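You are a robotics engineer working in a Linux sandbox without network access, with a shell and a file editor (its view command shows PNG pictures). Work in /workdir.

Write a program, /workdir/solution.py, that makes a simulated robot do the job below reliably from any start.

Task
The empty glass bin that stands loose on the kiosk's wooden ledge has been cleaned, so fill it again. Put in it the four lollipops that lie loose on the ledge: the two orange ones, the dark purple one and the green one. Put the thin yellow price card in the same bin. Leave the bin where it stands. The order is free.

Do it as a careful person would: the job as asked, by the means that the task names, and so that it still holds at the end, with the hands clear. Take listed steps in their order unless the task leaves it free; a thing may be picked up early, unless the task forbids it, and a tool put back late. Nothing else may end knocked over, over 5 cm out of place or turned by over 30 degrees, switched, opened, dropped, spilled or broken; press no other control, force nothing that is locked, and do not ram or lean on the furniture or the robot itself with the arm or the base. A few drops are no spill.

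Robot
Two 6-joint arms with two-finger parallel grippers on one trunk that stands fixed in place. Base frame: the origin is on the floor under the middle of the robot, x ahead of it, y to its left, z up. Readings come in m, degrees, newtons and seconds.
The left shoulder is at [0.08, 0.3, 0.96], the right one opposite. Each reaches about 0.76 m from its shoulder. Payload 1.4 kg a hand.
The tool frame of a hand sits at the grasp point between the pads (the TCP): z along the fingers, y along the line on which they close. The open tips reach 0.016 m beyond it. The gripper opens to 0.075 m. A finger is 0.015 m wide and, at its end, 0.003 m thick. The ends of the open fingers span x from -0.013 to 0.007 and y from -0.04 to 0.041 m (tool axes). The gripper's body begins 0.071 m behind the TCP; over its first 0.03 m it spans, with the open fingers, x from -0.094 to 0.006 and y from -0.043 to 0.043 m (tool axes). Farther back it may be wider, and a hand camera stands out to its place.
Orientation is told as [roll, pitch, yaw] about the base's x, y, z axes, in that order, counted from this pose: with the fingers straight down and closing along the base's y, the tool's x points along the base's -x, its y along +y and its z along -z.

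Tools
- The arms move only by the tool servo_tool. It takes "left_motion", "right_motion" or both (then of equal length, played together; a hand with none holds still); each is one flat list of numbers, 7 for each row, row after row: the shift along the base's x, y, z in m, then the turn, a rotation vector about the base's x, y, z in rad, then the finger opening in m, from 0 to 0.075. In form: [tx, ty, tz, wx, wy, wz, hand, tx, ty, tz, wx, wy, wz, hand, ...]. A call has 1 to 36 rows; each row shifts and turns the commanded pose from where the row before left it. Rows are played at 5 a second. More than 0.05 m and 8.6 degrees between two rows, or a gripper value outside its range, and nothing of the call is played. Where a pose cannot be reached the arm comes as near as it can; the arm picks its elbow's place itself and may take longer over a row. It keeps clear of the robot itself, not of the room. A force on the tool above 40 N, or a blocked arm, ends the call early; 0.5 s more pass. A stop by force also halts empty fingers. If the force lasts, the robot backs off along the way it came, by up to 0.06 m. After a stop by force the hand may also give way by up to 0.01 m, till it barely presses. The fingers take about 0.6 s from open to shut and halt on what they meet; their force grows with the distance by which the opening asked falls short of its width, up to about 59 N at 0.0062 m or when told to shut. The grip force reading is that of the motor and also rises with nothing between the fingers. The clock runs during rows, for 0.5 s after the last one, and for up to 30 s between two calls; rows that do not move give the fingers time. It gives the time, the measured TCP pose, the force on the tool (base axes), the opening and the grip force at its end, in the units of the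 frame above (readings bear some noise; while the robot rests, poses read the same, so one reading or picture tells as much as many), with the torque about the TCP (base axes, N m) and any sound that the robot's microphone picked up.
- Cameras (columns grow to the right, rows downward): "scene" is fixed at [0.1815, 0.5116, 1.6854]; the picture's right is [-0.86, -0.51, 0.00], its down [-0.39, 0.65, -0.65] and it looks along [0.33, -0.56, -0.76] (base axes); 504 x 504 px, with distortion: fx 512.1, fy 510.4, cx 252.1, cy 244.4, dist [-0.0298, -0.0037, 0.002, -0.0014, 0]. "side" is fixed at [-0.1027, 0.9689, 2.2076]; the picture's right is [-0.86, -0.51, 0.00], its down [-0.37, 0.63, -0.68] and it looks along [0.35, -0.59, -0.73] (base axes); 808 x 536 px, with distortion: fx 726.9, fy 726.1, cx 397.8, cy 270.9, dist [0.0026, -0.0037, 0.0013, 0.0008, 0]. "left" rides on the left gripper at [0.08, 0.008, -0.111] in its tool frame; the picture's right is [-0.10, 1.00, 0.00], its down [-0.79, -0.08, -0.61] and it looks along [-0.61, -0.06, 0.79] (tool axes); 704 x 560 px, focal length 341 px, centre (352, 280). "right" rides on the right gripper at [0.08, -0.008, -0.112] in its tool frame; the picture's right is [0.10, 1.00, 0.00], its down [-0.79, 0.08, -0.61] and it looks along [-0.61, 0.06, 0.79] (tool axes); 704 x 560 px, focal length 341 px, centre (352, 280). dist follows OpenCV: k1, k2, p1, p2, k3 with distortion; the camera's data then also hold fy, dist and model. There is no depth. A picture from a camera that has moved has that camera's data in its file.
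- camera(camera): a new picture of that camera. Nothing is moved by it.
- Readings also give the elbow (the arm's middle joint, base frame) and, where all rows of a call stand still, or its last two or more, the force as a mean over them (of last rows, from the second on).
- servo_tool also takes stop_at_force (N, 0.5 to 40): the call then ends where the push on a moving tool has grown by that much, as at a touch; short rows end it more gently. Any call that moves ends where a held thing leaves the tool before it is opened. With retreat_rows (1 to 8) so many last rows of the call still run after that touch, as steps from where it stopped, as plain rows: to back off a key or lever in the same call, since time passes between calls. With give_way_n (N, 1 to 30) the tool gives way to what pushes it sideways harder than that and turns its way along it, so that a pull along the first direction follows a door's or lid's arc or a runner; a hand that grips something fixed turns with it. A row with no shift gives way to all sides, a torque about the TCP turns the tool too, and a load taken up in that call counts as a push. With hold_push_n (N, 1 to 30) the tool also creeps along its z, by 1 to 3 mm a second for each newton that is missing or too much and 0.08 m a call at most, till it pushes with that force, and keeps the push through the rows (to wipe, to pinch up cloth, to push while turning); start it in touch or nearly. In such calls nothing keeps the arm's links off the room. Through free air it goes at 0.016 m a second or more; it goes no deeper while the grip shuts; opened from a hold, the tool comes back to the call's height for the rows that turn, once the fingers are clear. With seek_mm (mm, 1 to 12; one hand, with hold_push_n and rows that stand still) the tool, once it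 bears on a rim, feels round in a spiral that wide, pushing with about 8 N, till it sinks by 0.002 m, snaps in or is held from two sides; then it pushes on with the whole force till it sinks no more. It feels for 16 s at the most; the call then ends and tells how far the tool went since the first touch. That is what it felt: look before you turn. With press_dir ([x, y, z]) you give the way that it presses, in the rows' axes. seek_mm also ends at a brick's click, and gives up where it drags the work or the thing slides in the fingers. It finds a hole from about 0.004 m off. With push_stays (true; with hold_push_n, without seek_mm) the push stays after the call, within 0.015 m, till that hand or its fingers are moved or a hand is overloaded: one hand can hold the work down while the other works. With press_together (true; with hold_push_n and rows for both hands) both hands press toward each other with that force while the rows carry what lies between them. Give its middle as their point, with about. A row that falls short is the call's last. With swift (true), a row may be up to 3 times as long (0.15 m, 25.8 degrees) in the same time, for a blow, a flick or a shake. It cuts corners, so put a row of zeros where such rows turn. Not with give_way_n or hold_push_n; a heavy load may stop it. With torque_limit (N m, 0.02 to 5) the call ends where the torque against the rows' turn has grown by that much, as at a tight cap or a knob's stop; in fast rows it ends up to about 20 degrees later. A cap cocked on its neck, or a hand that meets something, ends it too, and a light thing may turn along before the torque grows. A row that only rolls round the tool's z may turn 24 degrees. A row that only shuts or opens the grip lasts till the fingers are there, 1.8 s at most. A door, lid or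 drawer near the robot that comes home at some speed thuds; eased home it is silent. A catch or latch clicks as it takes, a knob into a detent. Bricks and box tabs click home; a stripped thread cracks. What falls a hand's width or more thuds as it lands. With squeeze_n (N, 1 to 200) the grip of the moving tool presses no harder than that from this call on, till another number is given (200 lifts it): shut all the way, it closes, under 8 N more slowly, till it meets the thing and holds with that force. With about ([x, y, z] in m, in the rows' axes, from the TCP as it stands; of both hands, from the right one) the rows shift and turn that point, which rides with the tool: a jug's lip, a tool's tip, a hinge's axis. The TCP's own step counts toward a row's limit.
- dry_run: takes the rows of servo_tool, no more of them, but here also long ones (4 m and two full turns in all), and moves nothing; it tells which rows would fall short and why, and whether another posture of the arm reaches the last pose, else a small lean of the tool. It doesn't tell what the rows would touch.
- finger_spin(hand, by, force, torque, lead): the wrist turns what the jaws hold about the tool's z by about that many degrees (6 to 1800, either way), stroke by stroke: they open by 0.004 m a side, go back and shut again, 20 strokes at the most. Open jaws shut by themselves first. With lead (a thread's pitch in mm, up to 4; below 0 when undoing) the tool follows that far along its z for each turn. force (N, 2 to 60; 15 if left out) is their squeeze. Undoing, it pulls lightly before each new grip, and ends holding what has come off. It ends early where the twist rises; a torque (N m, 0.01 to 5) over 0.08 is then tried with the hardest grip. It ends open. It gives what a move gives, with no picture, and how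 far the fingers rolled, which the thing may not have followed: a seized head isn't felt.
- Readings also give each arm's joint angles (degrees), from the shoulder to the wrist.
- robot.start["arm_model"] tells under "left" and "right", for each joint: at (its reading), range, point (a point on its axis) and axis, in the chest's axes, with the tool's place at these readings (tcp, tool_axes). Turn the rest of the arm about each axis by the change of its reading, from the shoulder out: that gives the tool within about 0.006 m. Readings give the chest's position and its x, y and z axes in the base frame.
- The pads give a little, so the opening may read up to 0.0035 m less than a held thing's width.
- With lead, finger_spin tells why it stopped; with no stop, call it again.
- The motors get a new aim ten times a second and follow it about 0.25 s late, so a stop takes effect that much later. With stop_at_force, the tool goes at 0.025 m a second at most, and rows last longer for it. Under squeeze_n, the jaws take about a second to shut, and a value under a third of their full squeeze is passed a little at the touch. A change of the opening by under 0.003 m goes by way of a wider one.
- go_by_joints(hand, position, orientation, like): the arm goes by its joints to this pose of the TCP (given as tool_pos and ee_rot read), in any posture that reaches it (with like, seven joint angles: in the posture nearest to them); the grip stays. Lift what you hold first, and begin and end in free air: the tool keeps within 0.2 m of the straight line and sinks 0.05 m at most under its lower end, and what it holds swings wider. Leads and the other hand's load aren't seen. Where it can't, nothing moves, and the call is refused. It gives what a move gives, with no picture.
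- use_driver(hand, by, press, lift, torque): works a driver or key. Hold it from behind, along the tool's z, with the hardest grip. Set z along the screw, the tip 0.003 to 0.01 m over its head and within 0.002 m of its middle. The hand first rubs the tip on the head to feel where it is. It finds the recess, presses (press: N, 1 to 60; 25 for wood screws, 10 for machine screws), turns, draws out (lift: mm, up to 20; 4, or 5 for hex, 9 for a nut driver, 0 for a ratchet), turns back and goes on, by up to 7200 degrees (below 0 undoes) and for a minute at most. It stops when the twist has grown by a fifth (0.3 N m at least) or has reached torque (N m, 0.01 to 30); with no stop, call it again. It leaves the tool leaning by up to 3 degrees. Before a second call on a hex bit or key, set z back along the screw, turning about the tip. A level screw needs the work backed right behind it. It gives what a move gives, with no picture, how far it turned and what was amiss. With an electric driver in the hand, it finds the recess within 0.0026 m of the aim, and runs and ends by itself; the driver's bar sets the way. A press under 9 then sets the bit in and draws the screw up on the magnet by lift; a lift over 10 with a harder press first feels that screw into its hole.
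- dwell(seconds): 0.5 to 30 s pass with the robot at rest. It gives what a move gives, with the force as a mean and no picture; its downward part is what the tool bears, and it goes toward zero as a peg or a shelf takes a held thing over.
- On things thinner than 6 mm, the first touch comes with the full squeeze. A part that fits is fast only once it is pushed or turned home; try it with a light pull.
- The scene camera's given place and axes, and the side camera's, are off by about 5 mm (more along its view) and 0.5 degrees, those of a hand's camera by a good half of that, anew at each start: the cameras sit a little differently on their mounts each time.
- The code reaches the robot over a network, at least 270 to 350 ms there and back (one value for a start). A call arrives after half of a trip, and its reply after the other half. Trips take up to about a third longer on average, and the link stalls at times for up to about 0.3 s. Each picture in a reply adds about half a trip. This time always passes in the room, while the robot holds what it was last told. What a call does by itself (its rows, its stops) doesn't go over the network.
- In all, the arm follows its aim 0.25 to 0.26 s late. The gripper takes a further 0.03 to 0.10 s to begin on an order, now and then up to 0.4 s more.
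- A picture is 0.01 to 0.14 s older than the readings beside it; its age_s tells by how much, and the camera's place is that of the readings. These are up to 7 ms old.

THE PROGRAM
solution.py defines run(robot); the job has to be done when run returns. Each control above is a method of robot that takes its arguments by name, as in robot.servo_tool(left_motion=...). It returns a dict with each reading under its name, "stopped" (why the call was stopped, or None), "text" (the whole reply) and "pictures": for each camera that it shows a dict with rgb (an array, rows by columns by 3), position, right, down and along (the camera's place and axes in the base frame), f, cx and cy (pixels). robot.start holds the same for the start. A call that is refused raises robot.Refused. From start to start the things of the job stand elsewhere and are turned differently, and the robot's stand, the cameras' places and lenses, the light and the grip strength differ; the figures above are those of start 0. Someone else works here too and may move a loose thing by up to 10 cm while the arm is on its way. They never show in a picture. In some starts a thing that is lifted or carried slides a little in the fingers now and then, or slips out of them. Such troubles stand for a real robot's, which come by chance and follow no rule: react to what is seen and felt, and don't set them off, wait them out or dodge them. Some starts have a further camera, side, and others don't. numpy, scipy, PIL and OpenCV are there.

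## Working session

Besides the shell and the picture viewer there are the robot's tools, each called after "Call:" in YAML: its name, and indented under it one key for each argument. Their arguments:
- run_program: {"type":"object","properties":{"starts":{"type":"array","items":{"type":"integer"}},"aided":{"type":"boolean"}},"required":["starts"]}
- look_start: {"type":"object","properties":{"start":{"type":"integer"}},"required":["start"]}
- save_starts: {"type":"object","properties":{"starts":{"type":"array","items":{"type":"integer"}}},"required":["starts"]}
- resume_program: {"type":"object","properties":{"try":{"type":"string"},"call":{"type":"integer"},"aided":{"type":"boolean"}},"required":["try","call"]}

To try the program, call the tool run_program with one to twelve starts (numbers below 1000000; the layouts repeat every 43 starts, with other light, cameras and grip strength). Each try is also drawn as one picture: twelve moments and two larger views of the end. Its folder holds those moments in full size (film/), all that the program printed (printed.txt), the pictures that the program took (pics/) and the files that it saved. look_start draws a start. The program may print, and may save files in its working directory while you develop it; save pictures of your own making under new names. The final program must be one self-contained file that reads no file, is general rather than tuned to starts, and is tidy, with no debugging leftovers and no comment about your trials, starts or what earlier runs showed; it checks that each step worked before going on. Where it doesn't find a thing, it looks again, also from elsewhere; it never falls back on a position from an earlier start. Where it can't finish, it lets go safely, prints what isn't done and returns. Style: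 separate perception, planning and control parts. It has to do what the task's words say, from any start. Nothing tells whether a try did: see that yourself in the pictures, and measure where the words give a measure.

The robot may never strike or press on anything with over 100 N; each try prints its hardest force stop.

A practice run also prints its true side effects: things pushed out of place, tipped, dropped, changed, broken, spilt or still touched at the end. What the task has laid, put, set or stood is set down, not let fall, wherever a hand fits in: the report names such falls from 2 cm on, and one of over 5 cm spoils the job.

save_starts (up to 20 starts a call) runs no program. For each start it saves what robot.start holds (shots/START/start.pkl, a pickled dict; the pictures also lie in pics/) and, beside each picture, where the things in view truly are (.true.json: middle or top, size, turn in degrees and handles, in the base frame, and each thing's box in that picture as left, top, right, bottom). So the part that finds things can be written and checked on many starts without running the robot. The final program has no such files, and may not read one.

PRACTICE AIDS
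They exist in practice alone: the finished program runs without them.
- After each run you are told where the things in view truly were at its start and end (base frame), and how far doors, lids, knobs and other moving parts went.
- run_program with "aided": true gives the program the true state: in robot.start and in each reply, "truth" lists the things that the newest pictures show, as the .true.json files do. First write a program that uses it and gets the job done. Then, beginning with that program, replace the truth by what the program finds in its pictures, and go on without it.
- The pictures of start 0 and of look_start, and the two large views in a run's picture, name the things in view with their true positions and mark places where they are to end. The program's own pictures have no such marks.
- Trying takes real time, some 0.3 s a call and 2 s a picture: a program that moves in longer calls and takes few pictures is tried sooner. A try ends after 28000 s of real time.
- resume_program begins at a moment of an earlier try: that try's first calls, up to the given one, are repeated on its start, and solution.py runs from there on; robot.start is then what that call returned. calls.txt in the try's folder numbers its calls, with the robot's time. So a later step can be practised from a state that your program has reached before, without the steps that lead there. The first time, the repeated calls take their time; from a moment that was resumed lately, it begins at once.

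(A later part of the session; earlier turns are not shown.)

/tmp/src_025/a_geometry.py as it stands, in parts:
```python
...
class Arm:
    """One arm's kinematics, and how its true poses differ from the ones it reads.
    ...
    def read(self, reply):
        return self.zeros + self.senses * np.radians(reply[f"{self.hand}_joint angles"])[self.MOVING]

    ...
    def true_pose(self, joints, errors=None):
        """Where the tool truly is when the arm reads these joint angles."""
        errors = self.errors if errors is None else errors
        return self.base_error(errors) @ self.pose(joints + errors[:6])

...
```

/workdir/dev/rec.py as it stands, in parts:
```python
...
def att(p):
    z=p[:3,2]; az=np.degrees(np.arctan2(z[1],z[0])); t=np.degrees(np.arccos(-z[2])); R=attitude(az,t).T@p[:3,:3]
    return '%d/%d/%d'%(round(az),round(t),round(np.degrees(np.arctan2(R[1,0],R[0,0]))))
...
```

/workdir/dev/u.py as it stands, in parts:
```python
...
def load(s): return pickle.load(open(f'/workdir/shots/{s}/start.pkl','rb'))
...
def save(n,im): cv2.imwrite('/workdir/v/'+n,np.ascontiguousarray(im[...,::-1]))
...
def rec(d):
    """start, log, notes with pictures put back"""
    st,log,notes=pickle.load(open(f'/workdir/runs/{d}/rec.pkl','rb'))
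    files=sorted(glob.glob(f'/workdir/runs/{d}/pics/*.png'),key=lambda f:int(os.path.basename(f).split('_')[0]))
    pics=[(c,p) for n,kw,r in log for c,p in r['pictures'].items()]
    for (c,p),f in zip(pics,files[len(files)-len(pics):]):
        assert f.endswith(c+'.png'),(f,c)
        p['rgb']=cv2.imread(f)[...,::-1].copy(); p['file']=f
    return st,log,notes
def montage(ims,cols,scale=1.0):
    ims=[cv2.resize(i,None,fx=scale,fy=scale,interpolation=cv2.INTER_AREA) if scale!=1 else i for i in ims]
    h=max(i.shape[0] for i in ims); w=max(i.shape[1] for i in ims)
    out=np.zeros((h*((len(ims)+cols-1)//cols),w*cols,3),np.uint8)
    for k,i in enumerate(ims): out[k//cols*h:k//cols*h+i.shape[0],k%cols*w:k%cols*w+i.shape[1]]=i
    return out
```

Call:
run_program:
  starts: [94,98,65,215,216,217,218,219,221,222,224,226]
  aided: true

```text
start 94: the program ran to its end; ended at 1040 s after 394 calls; force stops 0; side effects: none; picture: runs/026_start94/film.png
truly, at the start (base frame, m): price card middle [0.592, -0.166, 0.931], turned 86.0 degrees; $ 250 glass bin top [0.634, -0.002, 0.934], turned 72.0 degrees; lollipop middle [0.615, 0.148, 0.939], turned -30.0 degrees; lollipop middle [0.634, 0.191, 0.939], turned -15.0 degrees; lollipop middle [0.685, -0.19, 0.939], turned -74.0 degrees; dotted lollipop middle [0.683, 0.232, 0.939], turned 16.0 degrees; taped note middle [0.547, -0.425, 0.878]; chocolate wafer middle [0.607, -0.287, 0.941], turned -4.0 degrees; key fob middle [0.617, 0.291, 0.936], turned -125.0 degrees; chocolate wafer middle [0.607, -0.287, 0.957], turned -4.0 degrees; delivery note middle [0.652, 0.319, 0.93]; blue wafer carton middle [0.64, -0.289, 0.964], turned -94.0 degrees; brass door key middle [0.658, 0.308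, 0.932], turned to -0.0 degrees (shut -35.0, open 100.0); delivery note middle [0.658, 0.326, 0.931]; sealed wafer carton middle [0.632, -0.399, 0.958], turned -94.0 degrees; steel door key middle [0.66, 0.317, 0.934], turned to 0.0 degrees (shut -35.0, open 100.0)
truly, at the end (base frame, m): price card middle [0.648, 0.02, 0.971], turned 162.0 degrees; $ 250 glass bin top [0.634, -0.002, 0.934], turned 72.0 degrees; lollipop middle [0.65, -0.002, 0.943], turned 17.0 degrees; lollipop middle [0.666, 0.022, 0.944], turned -20.0 degrees; lollipop middle [0.677, -0.026, 0.952], turned -76.0 degrees; dotted lollipop middle [0.636, 0.001, 0.948], turned -25.0 degrees; taped note middle [0.547, -0.425, 0.878]; wrapped toffee middle [0.606, -0.397, 1.038], turned 75.0 degrees; wrapped toffee middle [0.604, -0.484, 1.038], turned 56.0 degrees; wrapped toffee middle [0.608, -0.47, 1.07], turned -59.0 degrees; wrapped toffee middle [0.615, -0.447, 1.038], turned -41.0 degrees; wrapped toffee middle [0.609, -0.473, 1.054], turned -46.0 degrees; wrapped bonbon middle [0.6, -0.426, 1.166], turned 101.0 degrees; wrapped toffee middle [0.624, -0.455, 1.054], turned 134.0 degrees; wrapped toffee middle [0.63, -0.417, 1.052], turned 170.0 degrees; chocolate wafer middle [0.607, -0.287, 0.957], turned -4.0 degrees
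truly, parts that move: brass door key turns from -35 (shut) to 100 (open) degrees: -0 at the start, -0 to -0 on the way, -0 at the end; steel door key turns from -35 (shut) to 100 (open) degrees: 0 at the start, 0 to 0 on the way, 0 at the end
Setback: the card isn't under the fingertips.
The lollipops and the card are in the bin.

start 98: the program ran to its end; ended at 1056 s after 397 calls; force stops 0; side effects: none; picture: runs/026_start98/film.png
truly, at the start (base frame, m): price card middle [0.612, -0.146, 0.931], turned 11.0 degrees; $ 250 glass bin top [0.615, 0.065, 0.934], turned -90.0 degrees; lollipop middle [0.615, 0.198, 0.939], turned -30.0 degrees; lollipop middle [0.634, 0.241, 0.939], turned -15.0 degrees; lollipop middle [0.626, -0.04, 0.939], turned 160.0 degrees; dotted lollipop middle [0.726, 0.221, 0.939], turned 96.0 degrees; taped note middle [0.547, -0.375, 0.878]; key fob middle [0.617, 0.341, 0.936], turned -125.0 degrees; chocolate wafer middle [0.607, -0.237, 0.941], turned -4.0 degrees; chocolate wafer middle [0.607, -0.237, 0.957], turned -4.0 degrees; sealed wafer carton middle [0.632, -0.349, 0.958], turned -94.0 degrees; wrapped toffee middle [0.606, -0.347, 1.038], turned 75.0 degrees; blue wafer carton middle [0.64, -0.239, 0.964], turned -94.0 degrees; delivery note middle [0.652, 0.369, 0.93]; brass door key middle [0.658, 0.358, 0.932], turned to -0.0 degrees (shut -35.0, open 100.0); steel door key middle [0.66, 0.367, 0.934], turned to 0.0 degrees (shut -35.0, open 100.0)
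truly, at the end (base frame, m): price card middle [0.587, 0.078, 0.963], turned 93.0 degrees; $ 250 glass bin top [0.615, 0.065, 0.934], turned -90.0 degrees; lollipop middle [0.633, 0.073, 0.943], turned 33.0 degrees; lollipop middle [0.615, 0.083, 0.943], turned 19.0 degrees; lollipop middle [0.626, 0.076, 0.948], turned 160.0 degrees; dotted lollipop middle [0.635, 0.068, 0.952], turned 74.0 degrees; taped note middle [0.547, -0.375, 0.878]; wrapped toffee middle [0.606, -0.347, 1.038], turned 75.0 degrees; wrapped toffee middle [0.604, -0.434, 1.038], turned 56.0 degrees; wrapped toffee middle [0.608, -0.42, 1.07], turned -59.0 degrees; wrapped toffee middle [0.609, -0.423, 1.054], turned -46.0 degrees; wrapped toffee middle [0.615, -0.397, 1.038], turned -41.0 degrees; wrapped bonbon middle [0.6, -0.376, 1.166], turned 101.0 degrees; wrapped toffee middle [0.624, -0.405, 1.054], turned 134.0 degrees; wrapped toffee middle [0.626, -0.343, 1.055], turned -20.0 degrees; wrapped toffee middle [0.63, -0.367, 1.052], turned 170.0 degrees
truly, parts that move: brass door key turns from -35 (shut) to 100 (open) degrees: -0 at the start, -0 to -0 on the way, -0 at the end; steel door key turns from -35 (shut) to 100 (open) degrees: 0 at the start, 0 to 0 on the way, 0 at the end
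The lollipops and the card are in the bin.

start 65: the program ran to its end; ended at 1134 s after 430 calls; force stops 0; side effects: none; picture: runs/026_start65/film.png
truly, at the start (base frame, m): price card middle [0.624, -0.138, 0.931], turned 178.0 degrees; $ 250 glass bin top [0.641, 0.045, 0.934], turned 176.0 degrees; lollipop middle [0.615, 0.198, 0.939], turned -30.0 degrees; lollipop middle [0.634, 0.241, 0.939], turned -15.0 degrees; lollipop middle [0.643, -0.068, 0.939], turned -2.0 degrees; dotted lollipop middle [0.708, 0.211, 0.939], turned 43.0 degrees; taped note middle [0.547, -0.375, 0.878]; key fob middle [0.617, 0.341, 0.936], turned -125.0 degrees; chocolate wafer middle [0.607, -0.237, 0.941], turned -4.0 degrees; chocolate wafer middle [0.607, -0.237, 0.957], turned -4.0 degrees; sealed wafer carton middle [0.632, -0.349, 0.958], turned -94.0 degrees; wrapped toffee middle [0.606, -0.347, 1.038], turned 75.0 degrees; blue wafer carton middle [0.64, -0.239, 0.964], turned -94.0 degrees; delivery note middle [0.652, 0.369, 0.93]; brass door key middle [0.658, 0.358, 0.932], turned to -0.0 degrees (shut -35.0, open 100.0); steel door key middle [0.66, 0.367, 0.934], turned to 0.0 degrees (shut -35.0, open 100.0)
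truly, at the end (base frame, m): price card middle [0.643, 0.071, 0.956], turned -91.0 degrees; $ 250 glass bin top [0.641, 0.045, 0.934], turned 176.0 degrees; lollipop middle [0.678, 0.021, 0.943], turned -74.0 degrees; lollipop middle [0.637, -0.008, 0.943], turned -30.0 degrees; lollipop middle [0.652, 0.019, 0.943], turned -46.0 degrees; dotted lollipop middle [0.682, 0.018, 0.953], turned 77.0 degrees; taped note middle [0.547, -0.375, 0.878]; wrapped toffee middle [0.606, -0.347, 1.038], turned 75.0 degrees; wrapped toffee middle [0.604, -0.434, 1.038], turned 56.0 degrees; wrapped toffee middle [0.608, -0.42, 1.07], turned -59.0 degrees; wrapped toffee middle [0.609, -0.423, 1.054], turned -46.0 degrees; wrapped toffee middle [0.615, -0.397, 1.038], turned -41.0 degrees; wrapped bonbon middle [0.6, -0.376, 1.166], turned 101.0 degrees; wrapped toffee middle [0.624, -0.405, 1.054], turned 134.0 degrees; wrapped toffee middle [0.626, -0.343, 1.055], turned -20.0 degrees; wrapped toffee middle [0.63, -0.367, 1.052], turned 170.0 degrees
truly, parts that move: brass door key turns from -35 (shut) to 100 (open) degrees: -0 at the start, -0 to -0 on the way, -0 at the end; steel door key turns from -35 (shut) to 100 (open) degrees: 0 at the start, 0 to 0 on the way, 0 at the end
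Setback: the card that was laid in the bin isn't seen there.
Not seen in the bin: the price card.

start 215: the program ran to its end; ended at 837 s after 318 calls; force stops 0; side effects: none; picture: runs/026_start215/film.png
truly, at the start (base frame, m): price card middle [0.545, -0.235, 0.931], turned -90.0 degrees; $ 250 glass bin top [0.565, -0.035, 0.934], turned -90.0 degrees; lollipop middle [0.565, 0.098, 0.939], turned -30.0 degrees; lollipop middle [0.584, 0.141, 0.939], turned -15.0 degrees; lollipop middle [0.658, -0.175, 0.939], turned -93.0 degrees; dotted lollipop middle [0.668, 0.135, 0.939], turned -60.0 degrees; chocolate wafer middle [0.557, -0.337, 0.941], turned -4.0 degrees; chocolate wafer middle [0.557, -0.337, 0.957], turned -4.0 degrees; key fob middle [0.567, 0.241, 0.936], turned -125.0 degrees; taped note middle [0.497, -0.475, 0.878]; mobile phone middle [0.6, 0.328, 0.935], turned -91.0 degrees; delivery note middle [0.602, 0.269, 0.93]; delivery note middle [0.608, 0.276, 0.931]; blue wafer carton middle [0.59, -0.339, 0.964], turned -94.0 degrees; brass door key middle [0.608, 0.258, 0.932], turned to -0.0 degrees (shut -35.0, open 100.0); steel door key middle [0.61, 0.267, 0.934], turned to 0.0 degrees (shut -35.0, open 100.0)
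truly, at the end (base frame, m): price card middle [0.564, -0.034, 0.957], turned -3.0 degrees; $ 250 glass bin top [0.565, -0.035, 0.934], turned -90.0 degrees; lollipop middle [0.591, -0.032, 0.943], turned 28.0 degrees; lollipop middle [0.572, -0.068, 0.943], turned 8.0 degrees; lollipop middle [0.558, 0.0, 0.943], turned -178.0 degrees; dotted lollipop middle [0.54, -0.064, 0.974], turned -54.0 degrees; wrapped toffee middle [0.556, -0.447, 1.038], turned 75.0 degrees; taped note middle [0.497, -0.475, 0.878]; wrapped mint middle [0.546, 0.492, 1.039], turned 93.0 degrees; wrapped mint middle [0.556, 0.471, 1.021], turned 165.0 degrees; chocolate wafer middle [0.557, -0.337, 0.957], turned -4.0 degrees; wrapped mint middle [0.556, 0.482, 1.032], turned -127.0 degrees; chocolate wafer middle [0.557, -0.337, 0.941], turned -4.0 degrees; wrapped mint middle [0.546, 0.511, 1.028], turned 89.0 degrees; wrapped toffee middle [0.576, -0.443, 1.055], turned -20.0 degrees; wrapped mint middle [0.546, 0.492, 0.961], turned 93.0 degrees
truly, parts that move: brass door key turns from -35 (shut) to 100 (open) degrees: -0 at the start, -0 to -0 on the way, -0 at the end; steel door key turns from -35 (shut) to 100 (open) degrees: 0 at the start, 0 to 0 on the way, 0 at the end
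The lollipops and the card are in the bin.

start 216: the program ran to its end; ended at 889 s after 327 calls; force stops 0; side effects: none; picture: runs/026_start216/film.png
truly, at the start (base frame, m): price card middle [0.545, -0.185, 0.931], turned -90.0 degrees; $ 250 glass bin top [0.568, 0.011, 0.934], turned 90.0 degrees; lollipop middle [0.565, 0.148, 0.939], turned -30.0 degrees; lollipop middle [0.584, 0.191, 0.939], turned -15.0 degrees; lollipop middle [0.621, -0.156, 0.939], turned -104.0 degrees; dotted lollipop middle [0.676, 0.144, 0.939], turned -80.0 degrees; taped note middle [0.497, -0.425, 0.878]; chocolate wafer middle [0.557, -0.287, 0.941], turned -4.0 degrees; key fob middle [0.567, 0.291, 0.936], turned -125.0 degrees; chocolate wafer middle [0.557, -0.287, 0.957], turned -4.0 degrees; delivery note middle [0.602, 0.319, 0.93]; blue wafer carton middle [0.59, -0.289, 0.964], turned -94.0 degrees; brass door key middle [0.608, 0.308, 0.932], turned to -0.0 degrees (shut -35.0, open 100.0); delivery note middle [0.608, 0.326, 0.931]; steel door key middle [0.61, 0.317, 0.934], turned to 0.0 degrees (shut -35.0, open 100.0); mobile phone middle [0.6, 0.378, 0.935], turned -91.0 degrees
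truly, at the end (base frame, m): price card middle [0.56, 0.017, 0.967], turned -32.0 degrees; $ 250 glass bin top [0.568, 0.008, 0.934], turned 91.0 degrees; lollipop middle [0.598, 0.028, 0.943], turned 28.0 degrees; lollipop middle [0.572, -0.027, 0.943], turned 3.0 degrees; lollipop middle [0.606, 0.024, 0.946], turned -48.0 degrees; dotted lollipop middle [0.567, -0.011, 0.946], turned -22.0 degrees; wrapped toffee middle [0.556, -0.397, 1.038], turned 75.0 degrees; taped note middle [0.497, -0.425, 0.878]; wrapped toffee middle [0.565, -0.447, 1.038], turned -41.0 degrees; wrapped toffee middle [0.554, -0.484, 1.038], turned 56.0 degrees; wrapped toffee middle [0.558, -0.47, 1.07], turned -59.0 degrees; wrapped toffee middle [0.559, -0.473, 1.054], turned -46.0 degrees; wrapped toffee middle [0.58, -0.417, 1.052], turned 170.0 degrees; chocolate wafer middle [0.557, -0.287, 0.957], turned -4.0 degrees; wrapped bonbon middle [0.55, -0.426, 1.166], turned 101.0 degrees; wrapped toffee middle [0.574, -0.455, 1.054], turned 134.0 degrees
truly, parts that move: brass door key turns from -35 (shut) to 100 (open) degrees: -0 at the start, -0 to -0 on the way, -0 at the end; steel door key turns from -35 (shut) to 100 (open) degrees: 0 at the start, 0 to 0 on the way, 0 at the end
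The lollipops and the card are in the bin.

start 217: the program ran to its end; ended at 903 s after 335 calls; force stops 0; side effects: none; picture: runs/026_start217/film.png
truly, at the start (base frame, m): price card middle [0.482, -0.181, 0.931], turned -98.0 degrees; $ 250 glass bin top [0.515, 0.015, 0.934], turned -90.0 degrees; lollipop middle [0.515, 0.148, 0.939], turned -30.0 degrees; lollipop middle [0.534, 0.191, 0.939], turned -15.0 degrees; lollipop middle [0.566, -0.184, 0.939], turned -74.0 degrees; dotted lollipop middle [0.605, 0.135, 0.938], turned -2.0 degrees; taped note middle [0.447, -0.425, 0.878]; chocolate wafer middle [0.507, -0.287, 0.941], turned -4.0 degrees; chocolate wafer middle [0.507, -0.287, 0.957], turned -4.0 degrees; key fob middle [0.517, 0.291, 0.936], turned -125.0 degrees; blue wafer carton middle [0.54, -0.289, 0.964], turned -94.0 degrees; delivery note middle [0.552, 0.319, 0.93]; sealed wafer carton middle [0.532, -0.399, 0.958], turned -94.0 degrees; brass door key middle [0.558, 0.308, 0.932], turned to -0.0 degrees (shut -35.0, open 100.0); delivery note middle [0.558, 0.326, 0.931]; steel door key middle [0.56, 0.317, 0.934], turned to 0.0 degrees (shut -35.0, open 100.0)
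truly, at the end (base frame, m): price card middle [0.529, 0.016, 0.961], turned -26.0 degrees; $ 250 glass bin top [0.515, 0.015, 0.934], turned -90.0 degrees; lollipop middle [0.548, 0.034, 0.943], turned 37.0 degrees; lollipop middle [0.502, -0.019, 0.943], turned 4.0 degrees; lollipop middle [0.522, 0.039, 0.947], turned -1.0 degrees; dotted lollipop middle [0.524, -0.011, 0.944], turned -19.0 degrees; wrapped toffee middle [0.506, -0.397, 1.038], turned 75.0 degrees; wrapped toffee middle [0.526, -0.393, 1.055], turned -20.0 degrees; wrapped toffee middle [0.515, -0.447, 1.038], turned -41.0 degrees; wrapped toffee middle [0.508, -0.47, 1.07], turned -59.0 degrees; wrapped toffee middle [0.509, -0.473, 1.054], turned -46.0 degrees; taped note middle [0.447, -0.425, 0.878]; wrapped toffee middle [0.504, -0.484, 1.038], turned 56.0 degrees; wrapped toffee middle [0.53, -0.417, 1.052], turned 170.0 degrees; wrapped toffee middle [0.537, -0.392, 1.038], turned -108.0 degrees; wrapped toffee middle [0.524, -0.455, 1.054], turned 134.0 degrees
truly, parts that move: brass door key turns from -35 (shut) to 100 (open) degrees: -0 at the start, -0 to -0 on the way, -0 at the end; steel door key turns from -35 (shut) to 100 (open) degrees: 0 at the start, 0 to 0 on the way, 0 at the end
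The lollipops and the card are in the bin.

start 218: the program ran to its end; ended at 847 s after 315 calls; force stops 0; side effects: none; picture: runs/026_start218/film.png
truly, at the start (base frame, m): price card middle [0.583, -0.199, 0.931], turned -178.0 degrees; $ 250 glass bin top [0.565, 0.015, 0.934], turned -90.0 degrees; lollipop middle [0.565, 0.148, 0.939], turned -30.0 degrees; lollipop middle [0.584, 0.191, 0.939], turned -15.0 degrees; lollipop middle [0.627, -0.098, 0.939], turned -17.0 degrees; dotted lollipop middle [0.661, 0.2, 0.938], turned 0.0 degrees; taped note middle [0.497, -0.425, 0.878]; key fob middle [0.567, 0.291, 0.936], turned -125.0 degrees; chocolate wafer middle [0.557, -0.287, 0.957], turned -4.0 degrees; delivery note middle [0.602, 0.319, 0.93]; blue wafer carton middle [0.59, -0.289, 0.964], turned -94.0 degrees; brass door key middle [0.608, 0.308, 0.932], turned to -0.0 degrees (shut -35.0, open 100.0); delivery note middle [0.608, 0.326, 0.931]; steel door key middle [0.61, 0.317, 0.934], turned to 0.0 degrees (shut -35.0, open 100.0); sealed wafer carton middle [0.582, -0.399, 0.958], turned -94.0 degrees; mobile phone middle [0.6, 0.378, 0.935], turned -91.0 degrees
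truly, at the end (base frame, m): price card middle [0.589, 0.002, 0.958], turned -175.0 degrees; $ 250 glass bin top [0.565, 0.015, 0.934], turned -90.0 degrees; lollipop middle [0.598, 0.015, 0.943], turned 35.0 degrees; lollipop middle [0.564, 0.026, 0.943], turned 21.0 degrees; lollipop middle [0.589, 0.032, 0.946], turned -19.0 degrees; dotted lollipop middle [0.501, -0.002, 0.977], turned 146.0 degrees; wrapped toffee middle [0.556, -0.397, 1.038], turned 75.0 degrees; taped note middle [0.497, -0.425, 0.878]; wrapped toffee middle [0.565, -0.447, 1.038], turned -41.0 degrees; wrapped toffee middle [0.554, -0.484, 1.038], turned 56.0 degrees; wrapped toffee middle [0.558, -0.47, 1.07], turned -59.0 degrees; wrapped toffee middle [0.559, -0.473, 1.054], turned -46.0 degrees; wrapped bonbon middle [0.55, -0.426, 1.166], turned 101.0 degrees; wrapped toffee middle [0.574, -0.455, 1.054], turned 134.0 degrees; chocolate wafer middle [0.557, -0.287, 0.957], turned -4.0 degrees; wrapped bonbon middle [0.546, -0.389, 1.192], turned -95.0 degrees
truly, parts that move: brass door key turns from -35 (shut) to 100 (open) degrees: -0 at the start, -0 to -0 on the way, -0 at the end; steel door key turns from -35 (shut) to 100 (open) degrees: 0 at the start, 0 to 0 on the way, 0 at the end
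The lollipops and the card are in the bin.

start 219: the program ran to its end; ended at 881 s after 320 calls; force stops 0; side effects: none; picture: runs/026_start219/film.png
truly, at the start (base frame, m): price card middle [0.495, -0.235, 0.931], turned -90.0 degrees; $ 250 glass bin top [0.537, -0.047, 0.934], turned -72.0 degrees; lollipop middle [0.515, 0.098, 0.939], turned -30.0 degrees; lollipop middle [0.534, 0.141, 0.939], turned -15.0 degrees; lollipop middle [0.578, -0.183, 0.939], turned 140.0 degrees; dotted lollipop middle [0.627, 0.135, 0.939], turned -95.0 degrees; chocolate wafer middle [0.507, -0.337, 0.941], turned -4.0 degrees; chocolate wafer middle [0.507, -0.337, 0.957], turned -4.0 degrees; key fob middle [0.517, 0.241, 0.936], turned -125.0 degrees; taped note middle [0.447, -0.475, 0.878]; mobile phone middle [0.55, 0.328, 0.935], turned -91.0 degrees; delivery note middle [0.552, 0.269, 0.93]; blue wafer carton middle [0.54, -0.339, 0.964], turned -94.0 degrees; delivery note middle [0.558, 0.276, 0.931]; brass door key middle [0.558, 0.258, 0.932], turned to -0.0 degrees (shut -35.0, open 100.0); steel door key middle [0.56, 0.267, 0.934], turned to 0.0 degrees (shut -35.0, open 100.0)
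truly, at the end (base frame, m): price card middle [0.579, -0.043, 0.954], turned -72.0 degrees; $ 250 glass bin top [0.537, -0.047, 0.934], turned -72.0 degrees; lollipop middle [0.555, -0.051, 0.943], turned 37.0 degrees; lollipop middle [0.551, -0.037, 0.945], turned 1.0 degrees; lollipop middle [0.545, -0.038, 0.95], turned -143.0 degrees; dotted lollipop middle [0.54, -0.042, 0.954], turned -78.0 degrees; wrapped toffee middle [0.506, -0.447, 1.038], turned 75.0 degrees; chocolate wafer middle [0.507, -0.337, 0.957], turned -4.0 degrees; wrapped mint middle [0.496, 0.492, 1.039], turned 93.0 degrees; wrapped mint middle [0.506, 0.471, 1.021], turned 165.0 degrees; chocolate wafer middle [0.507, -0.337, 0.941], turned -4.0 degrees; wrapped mint middle [0.506, 0.482, 1.032], turned -127.0 degrees; wrapped mint middle [0.496, 0.511, 1.028], turned 89.0 degrees; chew packet middle [0.535, 0.411, 1.02], turned 1.0 degrees; taped note middle [0.447, -0.475, 0.878]; lollipop middle [0.528, 0.501, 1.114], turned 48.0 degrees
truly, parts that move: brass door key turns from -35 (shut) to 100 (open) degrees: -0 at the start, -0 to -0 on the way, -0 at the end; steel door key turns from -35 (shut) to 100 (open) degrees: 0 at the start, 0 to 0 on the way, 0 at the end
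The lollipops and the card are in the bin.

start 221: the program ran to its end; ended at 833 s after 314 calls; force stops 0; side effects: none; picture: runs/026_start221/film.png
truly, at the start (base frame, m): price card middle [0.545, -0.185, 0.931], turned -90.0 degrees; $ 250 glass bin top [0.626, 0.034, 0.934], turned 91.0 degrees; lollipop middle [0.565, 0.148, 0.939], turned -30.0 degrees; lollipop middle [0.584, 0.191, 0.939], turned -15.0 degrees; lollipop middle [0.556, -0.084, 0.939], turned -16.0 degrees; dotted lollipop middle [0.661, 0.2, 0.938], turned 0.0 degrees; taped note middle [0.497, -0.425, 0.878]; key fob middle [0.567, 0.291, 0.936], turned -125.0 degrees; chocolate wafer middle [0.557, -0.287, 0.957], turned -4.0 degrees; delivery note middle [0.602, 0.319, 0.93]; blue wafer carton middle [0.59, -0.289, 0.964], turned -94.0 degrees; brass door key middle [0.608, 0.308, 0.932], turned to -0.0 degrees (shut -35.0, open 100.0); delivery note middle [0.608, 0.326, 0.931]; steel door key middle [0.61, 0.317, 0.934], turned to 0.0 degrees (shut -35.0, open 100.0); sealed wafer carton middle [0.582, -0.399, 0.958], turned -94.0 degrees; mobile phone middle [0.6, 0.378, 0.935], turned -91.0 degrees
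truly, at the end (base frame, m): price card middle [0.636, 0.062, 0.955], turned 1.0 degrees; $ 250 glass bin top [0.626, 0.034, 0.934], turned 91.0 degrees; lollipop middle [0.636, 0.019, 0.943], turned 23.0 degrees; lollipop middle [0.626, 0.018, 0.948], turned -32.0 degrees; lollipop middle [0.658, 0.061, 0.943], turned 30.0 degrees; dotted lollipop middle [0.658, 0.03, 0.952], turned 20.0 degrees; wrapped toffee middle [0.556, -0.397, 1.038], turned 75.0 degrees; taped note middle [0.497, -0.425, 0.878]; wrapped toffee middle [0.565, -0.447, 1.038], turned -41.0 degrees; wrapped toffee middle [0.554, -0.484, 1.038], turned 56.0 degrees; wrapped toffee middle [0.576, -0.393, 1.055], turned -20.0 degrees; wrapped toffee middle [0.558, -0.47, 1.07], turned -59.0 degrees; wrapped toffee middle [0.559, -0.473, 1.054], turned -46.0 degrees; wrapped bonbon middle [0.55, -0.426, 1.166], turned 101.0 degrees; wrapped toffee middle [0.58, -0.417, 1.052], turned 170.0 degrees; chocolate wafer middle [0.557, -0.287, 0.957], turned -4.0 degrees
truly, parts that move: brass door key turns from -35 (shut) to 100 (open) degrees: -0 at the start, -0 to -0 on the way, -0 at the end; steel door key turns from -35 (shut) to 100 (open) degrees: 0 at the start, 0 to 0 on the way, 0 at the end
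The lollipops and the card are in the bin.

start 222: the program ran to its end; ended at 823 s after 306 calls; force stops 0; side effects: none; picture: runs/026_start222/film.png
truly, at the start (base frame, m): price card middle [0.498, -0.121, 0.931], turned 90.0 degrees; $ 250 glass bin top [0.515, 0.065, 0.934], turned -90.0 degrees; lollipop middle [0.515, 0.198, 0.939], turned -30.0 degrees; lollipop middle [0.534, 0.241, 0.939], turned -15.0 degrees; lollipop middle [0.573, -0.073, 0.939], turned 108.0 degrees; dotted lollipop middle [0.608, 0.187, 0.938], turned -30.0 degrees; taped note middle [0.447, -0.375, 0.878]; key fob middle [0.517, 0.341, 0.936], turned -125.0 degrees; chocolate wafer middle [0.507, -0.237, 0.941], turned -4.0 degrees; chocolate wafer middle [0.507, -0.237, 0.957], turned -4.0 degrees; sealed wafer carton middle [0.532, -0.349, 0.958], turned -94.0 degrees; delivery note middle [0.552, 0.369, 0.93]; wrapped toffee middle [0.506, -0.347, 1.038], turned 75.0 degrees; blue wafer carton middle [0.54, -0.239, 0.964], turned -94.0 degrees; brass door key middle [0.558, 0.358, 0.932], turned to -0.0 degrees (shut -35.0, open 100.0); steel door key middle [0.56, 0.367, 0.934], turned to 0.0 degrees (shut -35.0, open 100.0)
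truly, at the end (base frame, m): price card middle [0.529, 0.048, 0.959], turned 176.0 degrees; $ 250 glass bin top [0.515, 0.065, 0.934], turned -90.0 degrees; lollipop middle [0.528, 0.059, 0.943], turned 35.0 degrees; lollipop middle [0.508, 0.068, 0.946], turned 3.0 degrees; lollipop middle [0.524, 0.078, 0.952], turned -139.0 degrees; dotted lollipop middle [0.536, 0.077, 0.948], turned -21.0 degrees; wrapped toffee middle [0.504, -0.434, 1.038], turned 56.0 degrees; wrapped toffee middle [0.506, -0.347, 1.038], turned 75.0 degrees; wrapped toffee middle [0.509, -0.423, 1.054], turned -46.0 degrees; wrapped toffee middle [0.508, -0.42, 1.07], turned -59.0 degrees; wrapped toffee middle [0.515, -0.397, 1.038], turned -41.0 degrees; taped note middle [0.447, -0.375, 0.878]; wrapped toffee middle [0.524, -0.405, 1.054], turned 134.0 degrees; wrapped toffee middle [0.526, -0.343, 1.055], turned -20.0 degrees; wrapped toffee middle [0.53, -0.367, 1.052], turned 170.0 degrees; wrapped toffee middle [0.524, -0.453, 1.048], turned 4.0 degrees
truly, parts that move: brass door key turns from -35 (shut) to 100 (open) degrees: -0 at the start, -0 to -0 on the way, -0 at the end; steel door key turns from -35 (shut) to 100 (open) degrees: 0 at the start, 0 to 0 on the way, 0 at the end
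The lollipops and the card are in the bin.

start 224: the program ran to its end; ended at 907 s after 341 calls; force stops 0; side effects: none; picture: runs/026_start224/film.png
truly, at the start (base frame, m): price card middle [0.581, -0.191, 0.931], turned 164.0 degrees; $ 250 glass bin top [0.58, 0.013, 0.934], turned -105.0 degrees; lollipop middle [0.565, 0.148, 0.939], turned -30.0 degrees; lollipop middle [0.584, 0.191, 0.939], turned -15.0 degrees; lollipop middle [0.667, -0.132, 0.939], turned -88.0 degrees; dotted lollipop middle [0.661, 0.2, 0.938], turned 0.0 degrees; taped note middle [0.497, -0.425, 0.878]; key fob middle [0.567, 0.291, 0.936], turned -125.0 degrees; chocolate wafer middle [0.557, -0.287, 0.957], turned -4.0 degrees; blue wafer carton middle [0.59, -0.289, 0.964], turned -94.0 degrees; delivery note middle [0.602, 0.319, 0.93]; brass door key middle [0.608, 0.308, 0.932], turned to -0.0 degrees (shut -35.0, open 100.0); delivery note middle [0.608, 0.326, 0.931]; steel door key middle [0.61, 0.317, 0.934], turned to 0.0 degrees (shut -35.0, open 100.0); sealed wafer carton middle [0.582, -0.399, 0.958], turned -94.0 degrees; mobile phone middle [0.6, 0.378, 0.935], turned -91.0 degrees
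truly, at the end (base frame, m): price card middle [0.598, 0.017, 0.963], turned -179.0 degrees; $ 250 glass bin top [0.58, 0.013, 0.934], turned -105.0 degrees; lollipop middle [0.592, 0.0, 0.943], turned 28.0 degrees; lollipop middle [0.606, 0.033, 0.944], turned -27.0 degrees; lollipop middle [0.603, 0.034, 0.948], turned -174.0 degrees; dotted lollipop middle [0.591, -0.003, 0.948], turned -26.0 degrees; wrapped toffee middle [0.556, -0.397, 1.038], turned 75.0 degrees; taped note middle [0.497, -0.425, 0.878]; wrapped toffee middle [0.554, -0.484, 1.038], turned 56.0 degrees; wrapped toffee middle [0.565, -0.447, 1.038], turned -41.0 degrees; wrapped toffee middle [0.558, -0.47, 1.07], turned -59.0 degrees; wrapped toffee middle [0.559, -0.473, 1.054], turned -46.0 degrees; wrapped toffee middle [0.574, -0.455, 1.054], turned 134.0 degrees; wrapped bonbon middle [0.55, -0.426, 1.166], turned 101.0 degrees; chocolate wafer middle [0.557, -0.287, 0.957], turned -4.0 degrees; wrapped bonbon middle [0.546, -0.389, 1.192], turned -95.0 degrees
truly, parts that move: brass door key turns from -35 (shut) to 100 (open) degrees: -0 at the start, -0 to -0 on the way, -0 at the end; steel door key turns from -35 (shut) to 100 (open) degrees: 0 at the start, 0 to 0 on the way, 0 at the end
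The lollipops and the card are in the bin.

start 226: the program ran to its end; ended at 861 s after 315 calls; force stops 0; side effects: none; picture: runs/026_start226/film.png
truly, at the start (base frame, m): price card middle [0.545, -0.185, 0.931], turned -90.0 degrees; $ 250 glass bin top [0.568, -0.007, 0.934], turned 87.0 degrees; lollipop middle [0.565, 0.148, 0.939], turned -30.0 degrees; lollipop middle [0.584, 0.191, 0.939], turned -15.0 degrees; lollipop middle [0.636, -0.141, 0.939], turned -11.0 degrees; dotted lollipop middle [0.662, 0.175, 0.938], turned -25.0 degrees; taped note middle [0.497, -0.425, 0.878]; chocolate wafer middle [0.557, -0.287, 0.941], turned -4.0 degrees; key fob middle [0.567, 0.291, 0.936], turned -125.0 degrees; chocolate wafer middle [0.557, -0.287, 0.957], turned -4.0 degrees; blue wafer carton middle [0.59, -0.289, 0.964], turned -94.0 degrees; delivery note middle [0.602, 0.319, 0.93]; brass door key middle [0.608, 0.308, 0.932], turned to -0.0 degrees (shut -35.0, open 100.0); delivery note middle [0.608, 0.326, 0.931]; steel door key middle [0.61, 0.317, 0.934], turned to 0.0 degrees (shut -35.0, open 100.0); sealed wafer carton middle [0.582, -0.399, 0.958], turned -94.0 degrees
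truly, at the end (base frame, m): price card middle [0.581, -0.019, 0.969], turned -75.0 degrees; $ 250 glass bin top [0.568, -0.007, 0.934], turned 87.0 degrees; lollipop middle [0.597, -0.008, 0.943], turned 26.0 degrees; lollipop middle [0.585, 0.004, 0.946], turned -3.0 degrees; lollipop middle [0.607, 0.007, 0.948], turned -45.0 degrees; dotted lollipop middle [0.557, -0.005, 0.958], turned 47.0 degrees; wrapped toffee middle [0.556, -0.397, 1.038], turned 75.0 degrees; taped note middle [0.497, -0.425, 0.878]; wrapped toffee middle [0.565, -0.447, 1.038], turned -41.0 degrees; wrapped toffee middle [0.554, -0.484, 1.038], turned 56.0 degrees; wrapped toffee middle [0.558, -0.47, 1.07], turned -59.0 degrees; wrapped toffee middle [0.559, -0.473, 1.054], turned -46.0 degrees; wrapped toffee middle [0.576, -0.393, 1.055], turned -20.0 degrees; wrapped toffee middle [0.58, -0.417, 1.052], turned 170.0 degrees; wrapped bonbon middle [0.55, -0.426, 1.166], turned 101.0 degrees; wrapped toffee middle [0.574, -0.455, 1.054], turned 134.0 degrees
truly, parts that move: brass door key turns from -35 (shut) to 100 (open) degrees: -0 at the start, -0 to -0 on the way, -0 at the end; steel door key turns from -35 (shut) to 100 (open) degrees: 0 at the start, 0 to 0 on the way, 0 at the end
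The lollipops and the card are in the bin.
```

```bash
cd /workdir/dev; for s in 215 218 65; do echo == $s; grep -E 'PUT|PRINT|STOPPED|tight|release|contents|grip' ../runs/026_start$s/dbg.txt | cut -c1-150 | tail -22; done; OMP_NUM_THREADS=1 python t25.py 026
```

```text
== 215
[c104 p31] grip left 0.0303 25.8
[c104 p31] PUT -14/44/-11 2.7 [ 0.558 -0.04   0.953]
[c112 p32] release left 0.0375
[c119 p34] contents ['0.86'] 1 False
[c135 p37] grip left 0.0274 26.7
[c135 p37] PUT -38/39/-31 8.3 [ 0.537 -0.045  0.966]
[c145 p38] release left 0.0361
[c152 p40] contents ['0.94', '0.84'] 2 False
[c171 p43] grip left 0.0273 27.8
[c171 p43] PUT -13/41/-9 6.8 [ 0.542 -0.028  0.967]
[c180 p44] release left 0.0361
[c187 p46] contents ['0.88', '0.86', '0.52'] 2 False
[c208 p49] grip right 0.0297 28.5
[c208 p49] PUT 4/44/53 6.1 [ 0.603 -0.004  0.966]
[c218 p50] release right 0.0368
[c225 p52] contents ['0.92', '0.90', '0.78', '0.52'] 3 False
[c259 p57] grip right 0.0001 55.7
[c262 p58] PUT 28/43/50 0.6 [ 0.573 -0.029  0.967]
[c272 p59] release right 0.0219
[c279 p61] contents ['0.67', '0.48'] 4 True
[c317 p73] contents ['0.51'] 4 True
[c318 p73] PRINT The lollipops and the card are in the bin.
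== 218
[c105 p31] grip left 0.0294 26.4
[c105 p31] PUT -13/39/-9 1.8 [0.543 0.005 0.952]
[c112 p32] release left 0.0365
[c119 p34] contents ['0.77'] 1 False
[c134 p37] grip left 0.0285 26.8
[c134 p37] PUT -15/32/-12 4.8 [0.526 0.017 0.957]
[c144 p38] release left 0.0366
[c151 p40] contents ['0.77', '0.76'] 2 False
[c167 p43] grip right 0.0286 27.2
[c167 p43] PUT 22/51/14 4.6 [0.549 0.039 0.954]
[c177 p44] release right 0.0365
[c184 p46] contents ['0.86', '0.82', '0.79'] 3 False
[c201 p49] grip left 0.0283 26.3
[c201 p49] PUT -21/37/-16 7.3 [ 0.54  -0.002  0.956]
[c210 p50] release left 0.0364
[c217 p52] contents ['0.79', '0.74', '0.73', '0.66'] 4 False
[c257 p57] grip right 0.0003 54.3
[c260 p58] PUT -3/52/-50 2.3 [0.575 0.017 0.978]
[c269 p59] release right 0.0221
[c276 p61] contents ['0.49'] 4 True
[c314 p73] contents [] 4 True
[c315 p73] PRINT The lollipops and the card are in the bin.
== 65
[c136 p37] grip left 0.0292 27.9
[c136 p37] PUT -25/46/-15 7.9 [0.633 0.057 0.967]
[c145 p38] release left 0.036
[c152 p40] contents ['0.82', '0.72'] 2 False
[c181 p46] grip left 0.0267 28.8
[c181 p46] PUT -36/49/-22 10.9 [0.628 0.049 0.979]
[c193 p47] release left 0.0357
[c200 p49] contents ['0.78', '0.69', '0.68'] 3 False
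[c214 p52] grip left 0.0309 26.4
[c214 p52] PUT 5/58/4 11.5 [0.634 0.023 0.977]
[c224 p55] PUT 6/59/4 11.4 [0.635 0.023 0.976]
[c231 p55] release left 0.0362
[c238 p57] contents ['0.75', '0.72', '0.64', '0.58'] 3 False
[c298 p65] grip right 0.0002 57.3
[c301 p66] PUT 38/55/57 1.8 [0.644 0.059 0.976]
[c308 p67] release right 0.0221
[c315 p69] contents ['0.61', '0.61'] 4 False
[c315 p69] PRINT Setback: the card that was laid in the bin isn't seen there.
[c353 p81] contents ['0.56', '0.50'] 4 False
[c391 p93] contents ['0.55', '0.47'] 4 False
[c429 p105] contents ['0.55', '0.48'] 4 False
[c430 p105] PRINT Not seen in the bin: the price card.
026_start215
026_start216
026_start217
026_start218
026_start219
026_start221
026_start222
026_start224
026_start226
026_start65
026_start94 card c229 [ 649. -190.  931.] d61 tcp71;
026_start98
```

```bash
cd /workdir/dev; cat > t26.py <<'E'
from st8 import *
d,a,b,h=sys.argv[1],int(sys.argv[2]),int(sys.argv[3]),sys.argv[4]
st,log,notes=pickle.load(open(f'/workdir/runs/{d}/rec.pkl','rb'))
cal=[n for n in notes if n[0]=='cal'][-1]; arm=Arm(st,h); arm.errors,arm.levelling=cal[1][h]
for c in range(a,b+1):
    n,kw,r=log[c-1]; s=''
    if n=='camera': continue
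    p=arm.true_pose(arm.read(r)); s='%s %s o%.0f'%((p[:3,3]*1e3).round(),att(p),r[h+'_opening']*1e3)
    print(c,s,[('%d %d %d y%d t%s'%(*(np.array(t['centre'])*1e3),t['yaw'],t.get('tilt'))) for t in r.get('truth',[]) if t['name'] in sys.argv[5:]])
E
export OMP_NUM_THREADS=1; python t26.py 026_start218 206 212 left 'dotted lollipop'; python t26.py 026_start218 264 272 right 'dotted lollipop' 'price card'; echo; python t26.py 026_start215 176 183 left 'dotted lollipop';  python t26.py 026_start215 268 274 right 'dotted lollipop' 'price card'
python - <<'E'
from u import *
import glob,os
ims=[]
for d,ks in (('026_start218',(51,52,60,61)),('026_start215',(45,46,60,61)),('026_start65',(68,69,72,78))):
    files=sorted([f for f in glob.glob(f'/workdir/runs/{d}/pics/*.png') if not os.path.basename(f).startswith('000')],key=lambda f:int(os.path.basename(f).split('_')[0]))
    for k in ks:
        im=cv2.imread(files[k-1])[...,::-1][:400,82:622].copy(); cv2.putText(im,d[9:]+':'+str(k),(5,25),0,0.9,(255,255,0),2); ims.append(im)
save('m.png',montage(ims,4,0.65))
E
```

```text
206 [531.  -3. 975.] -22/39/-17 o28 ['575 2 966 y17 t19']
207 [538.  -6. 973.] -22/40/-17 o28 ['582 0 966 y16 t19']
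208 [538.  -6. 972.] -22/40/-17 o28 ['582 0 966 y17 t19']
209 [539.  -7. 974.] -22/41/-17 o28 ['584 0 966 y17 t19']
210 [539.  -7. 973.] -21/41/-17 o36 ['501 -2 977 y146 t112']
211 [ 515.    5. 1033.] -22/39/-17 o36 ['501 -2 977 y146 t112']
212 [ 522.   50. 1053.] -52/26/88 o75 ['501 -2 977 y146 t112']
265 [ 533.   18. 1019.] -3/58/-50 o0 ['576 17 996 y-161 t50', '501 -2 977 y146 t112']
266 [ 539.   18. 1013.] -3/53/-49 o0 ['580 19 987 y-160 t53', '501 -2 977 y146 t112']
267 [ 541.   17. 1012.] -4/53/-50 o0 ['582 16 986 y-161 t52', '501 -2 977 y146 t113']
268 [ 540.   16. 1013.] -4/53/-50 o0 ['582 15 986 y-161 t52', '501 -2 977 y146 t113']
269 [ 540.   17. 1014.] -4/53/-50 o22 ['584 5 968 y-158 t41', '501 -2 977 y146 t113']
270 [ 506.   20. 1072.] -3/90/-50 o22 ['589 2 958 y-175 t15', '501 -2 977 y146 t113']
271 [ 530.  -25. 1056.] 11/32/90 o75 ['589 2 958 y-175 t15', '501 -2 977 y146 t113']
272 [ 530.  -25. 1056.] 11/32/90 o75 ['589 2 958 y-175 t15', '501 -2 977 y146 t113']

176 [532. -24. 980.] -12/41/-9 o27 ['564 -49 969 y-23 t17']
177 [534. -25. 977.] -13/41/-9 o27 ['567 -50 966 y-23 t18']
178 [539. -28. 977.] -13/42/-10 o27 ['571 -53 967 y-24 t17']
179 [540. -30. 977.] -14/42/-11 o27 ['573 -54 967 y-24 t18']
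180 [540. -30. 978.] -14/42/-11 o36 ['542 -54 977 y-29 t64']
181 [ 515.  -21. 1029.] -13/41/-9 o36 ['541 -56 977 y-34 t66']
182 [ 523.   20. 1054.] -50/31/90 o75 ['541 -56 977 y-34 t66']
183 [ 523.   20. 1053.] -50/31/90 o75 ['541 -56 977 y-34 t66']
268 [ 542.  -40. 1005.] 27/44/50 o0 ['563 -34 972 y-13 t58', '540 -64 974 y-54 t62']
269 [ 542.  -40. 1005.] 28/44/50 o0 ['563 -33 972 y-13 t58', '540 -64 974 y-54 t62']
270 [ 541.  -39. 1004.] 28/44/50 o0 ['563 -33 972 y-13 t58', '540 -64 974 y-54 t62']
271 [ 542.  -41. 1004.] 28/44/50 o0 ['563 -33 972 y-13 t58', '540 -64 974 y-54 t61']
272 [ 541.  -42. 1000.] 28/43/50 o22 ['562 -37 967 y-12 t46', '540 -64 974 y-54 t61']
273 [ 536.  -44. 1061.] 28/61/50 o22 ['564 -34 957 y-3 t35', '540 -64 974 y-54 t61']
274 [ 545.  -73. 1051.] 12/30/90 o75 ['564 -34 957 y-3 t35', '540 -64 974 y-54 t61']
```

View /workdir/v/m.png

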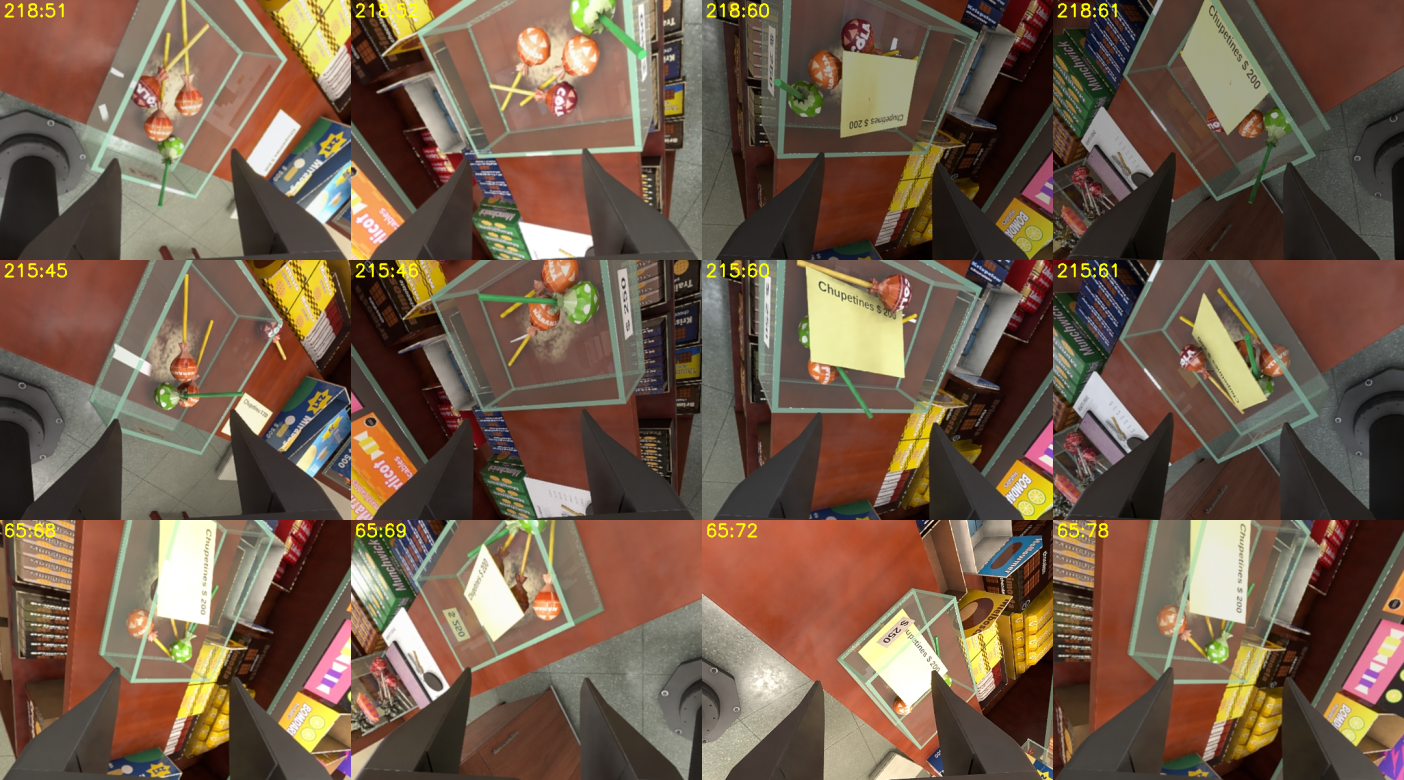

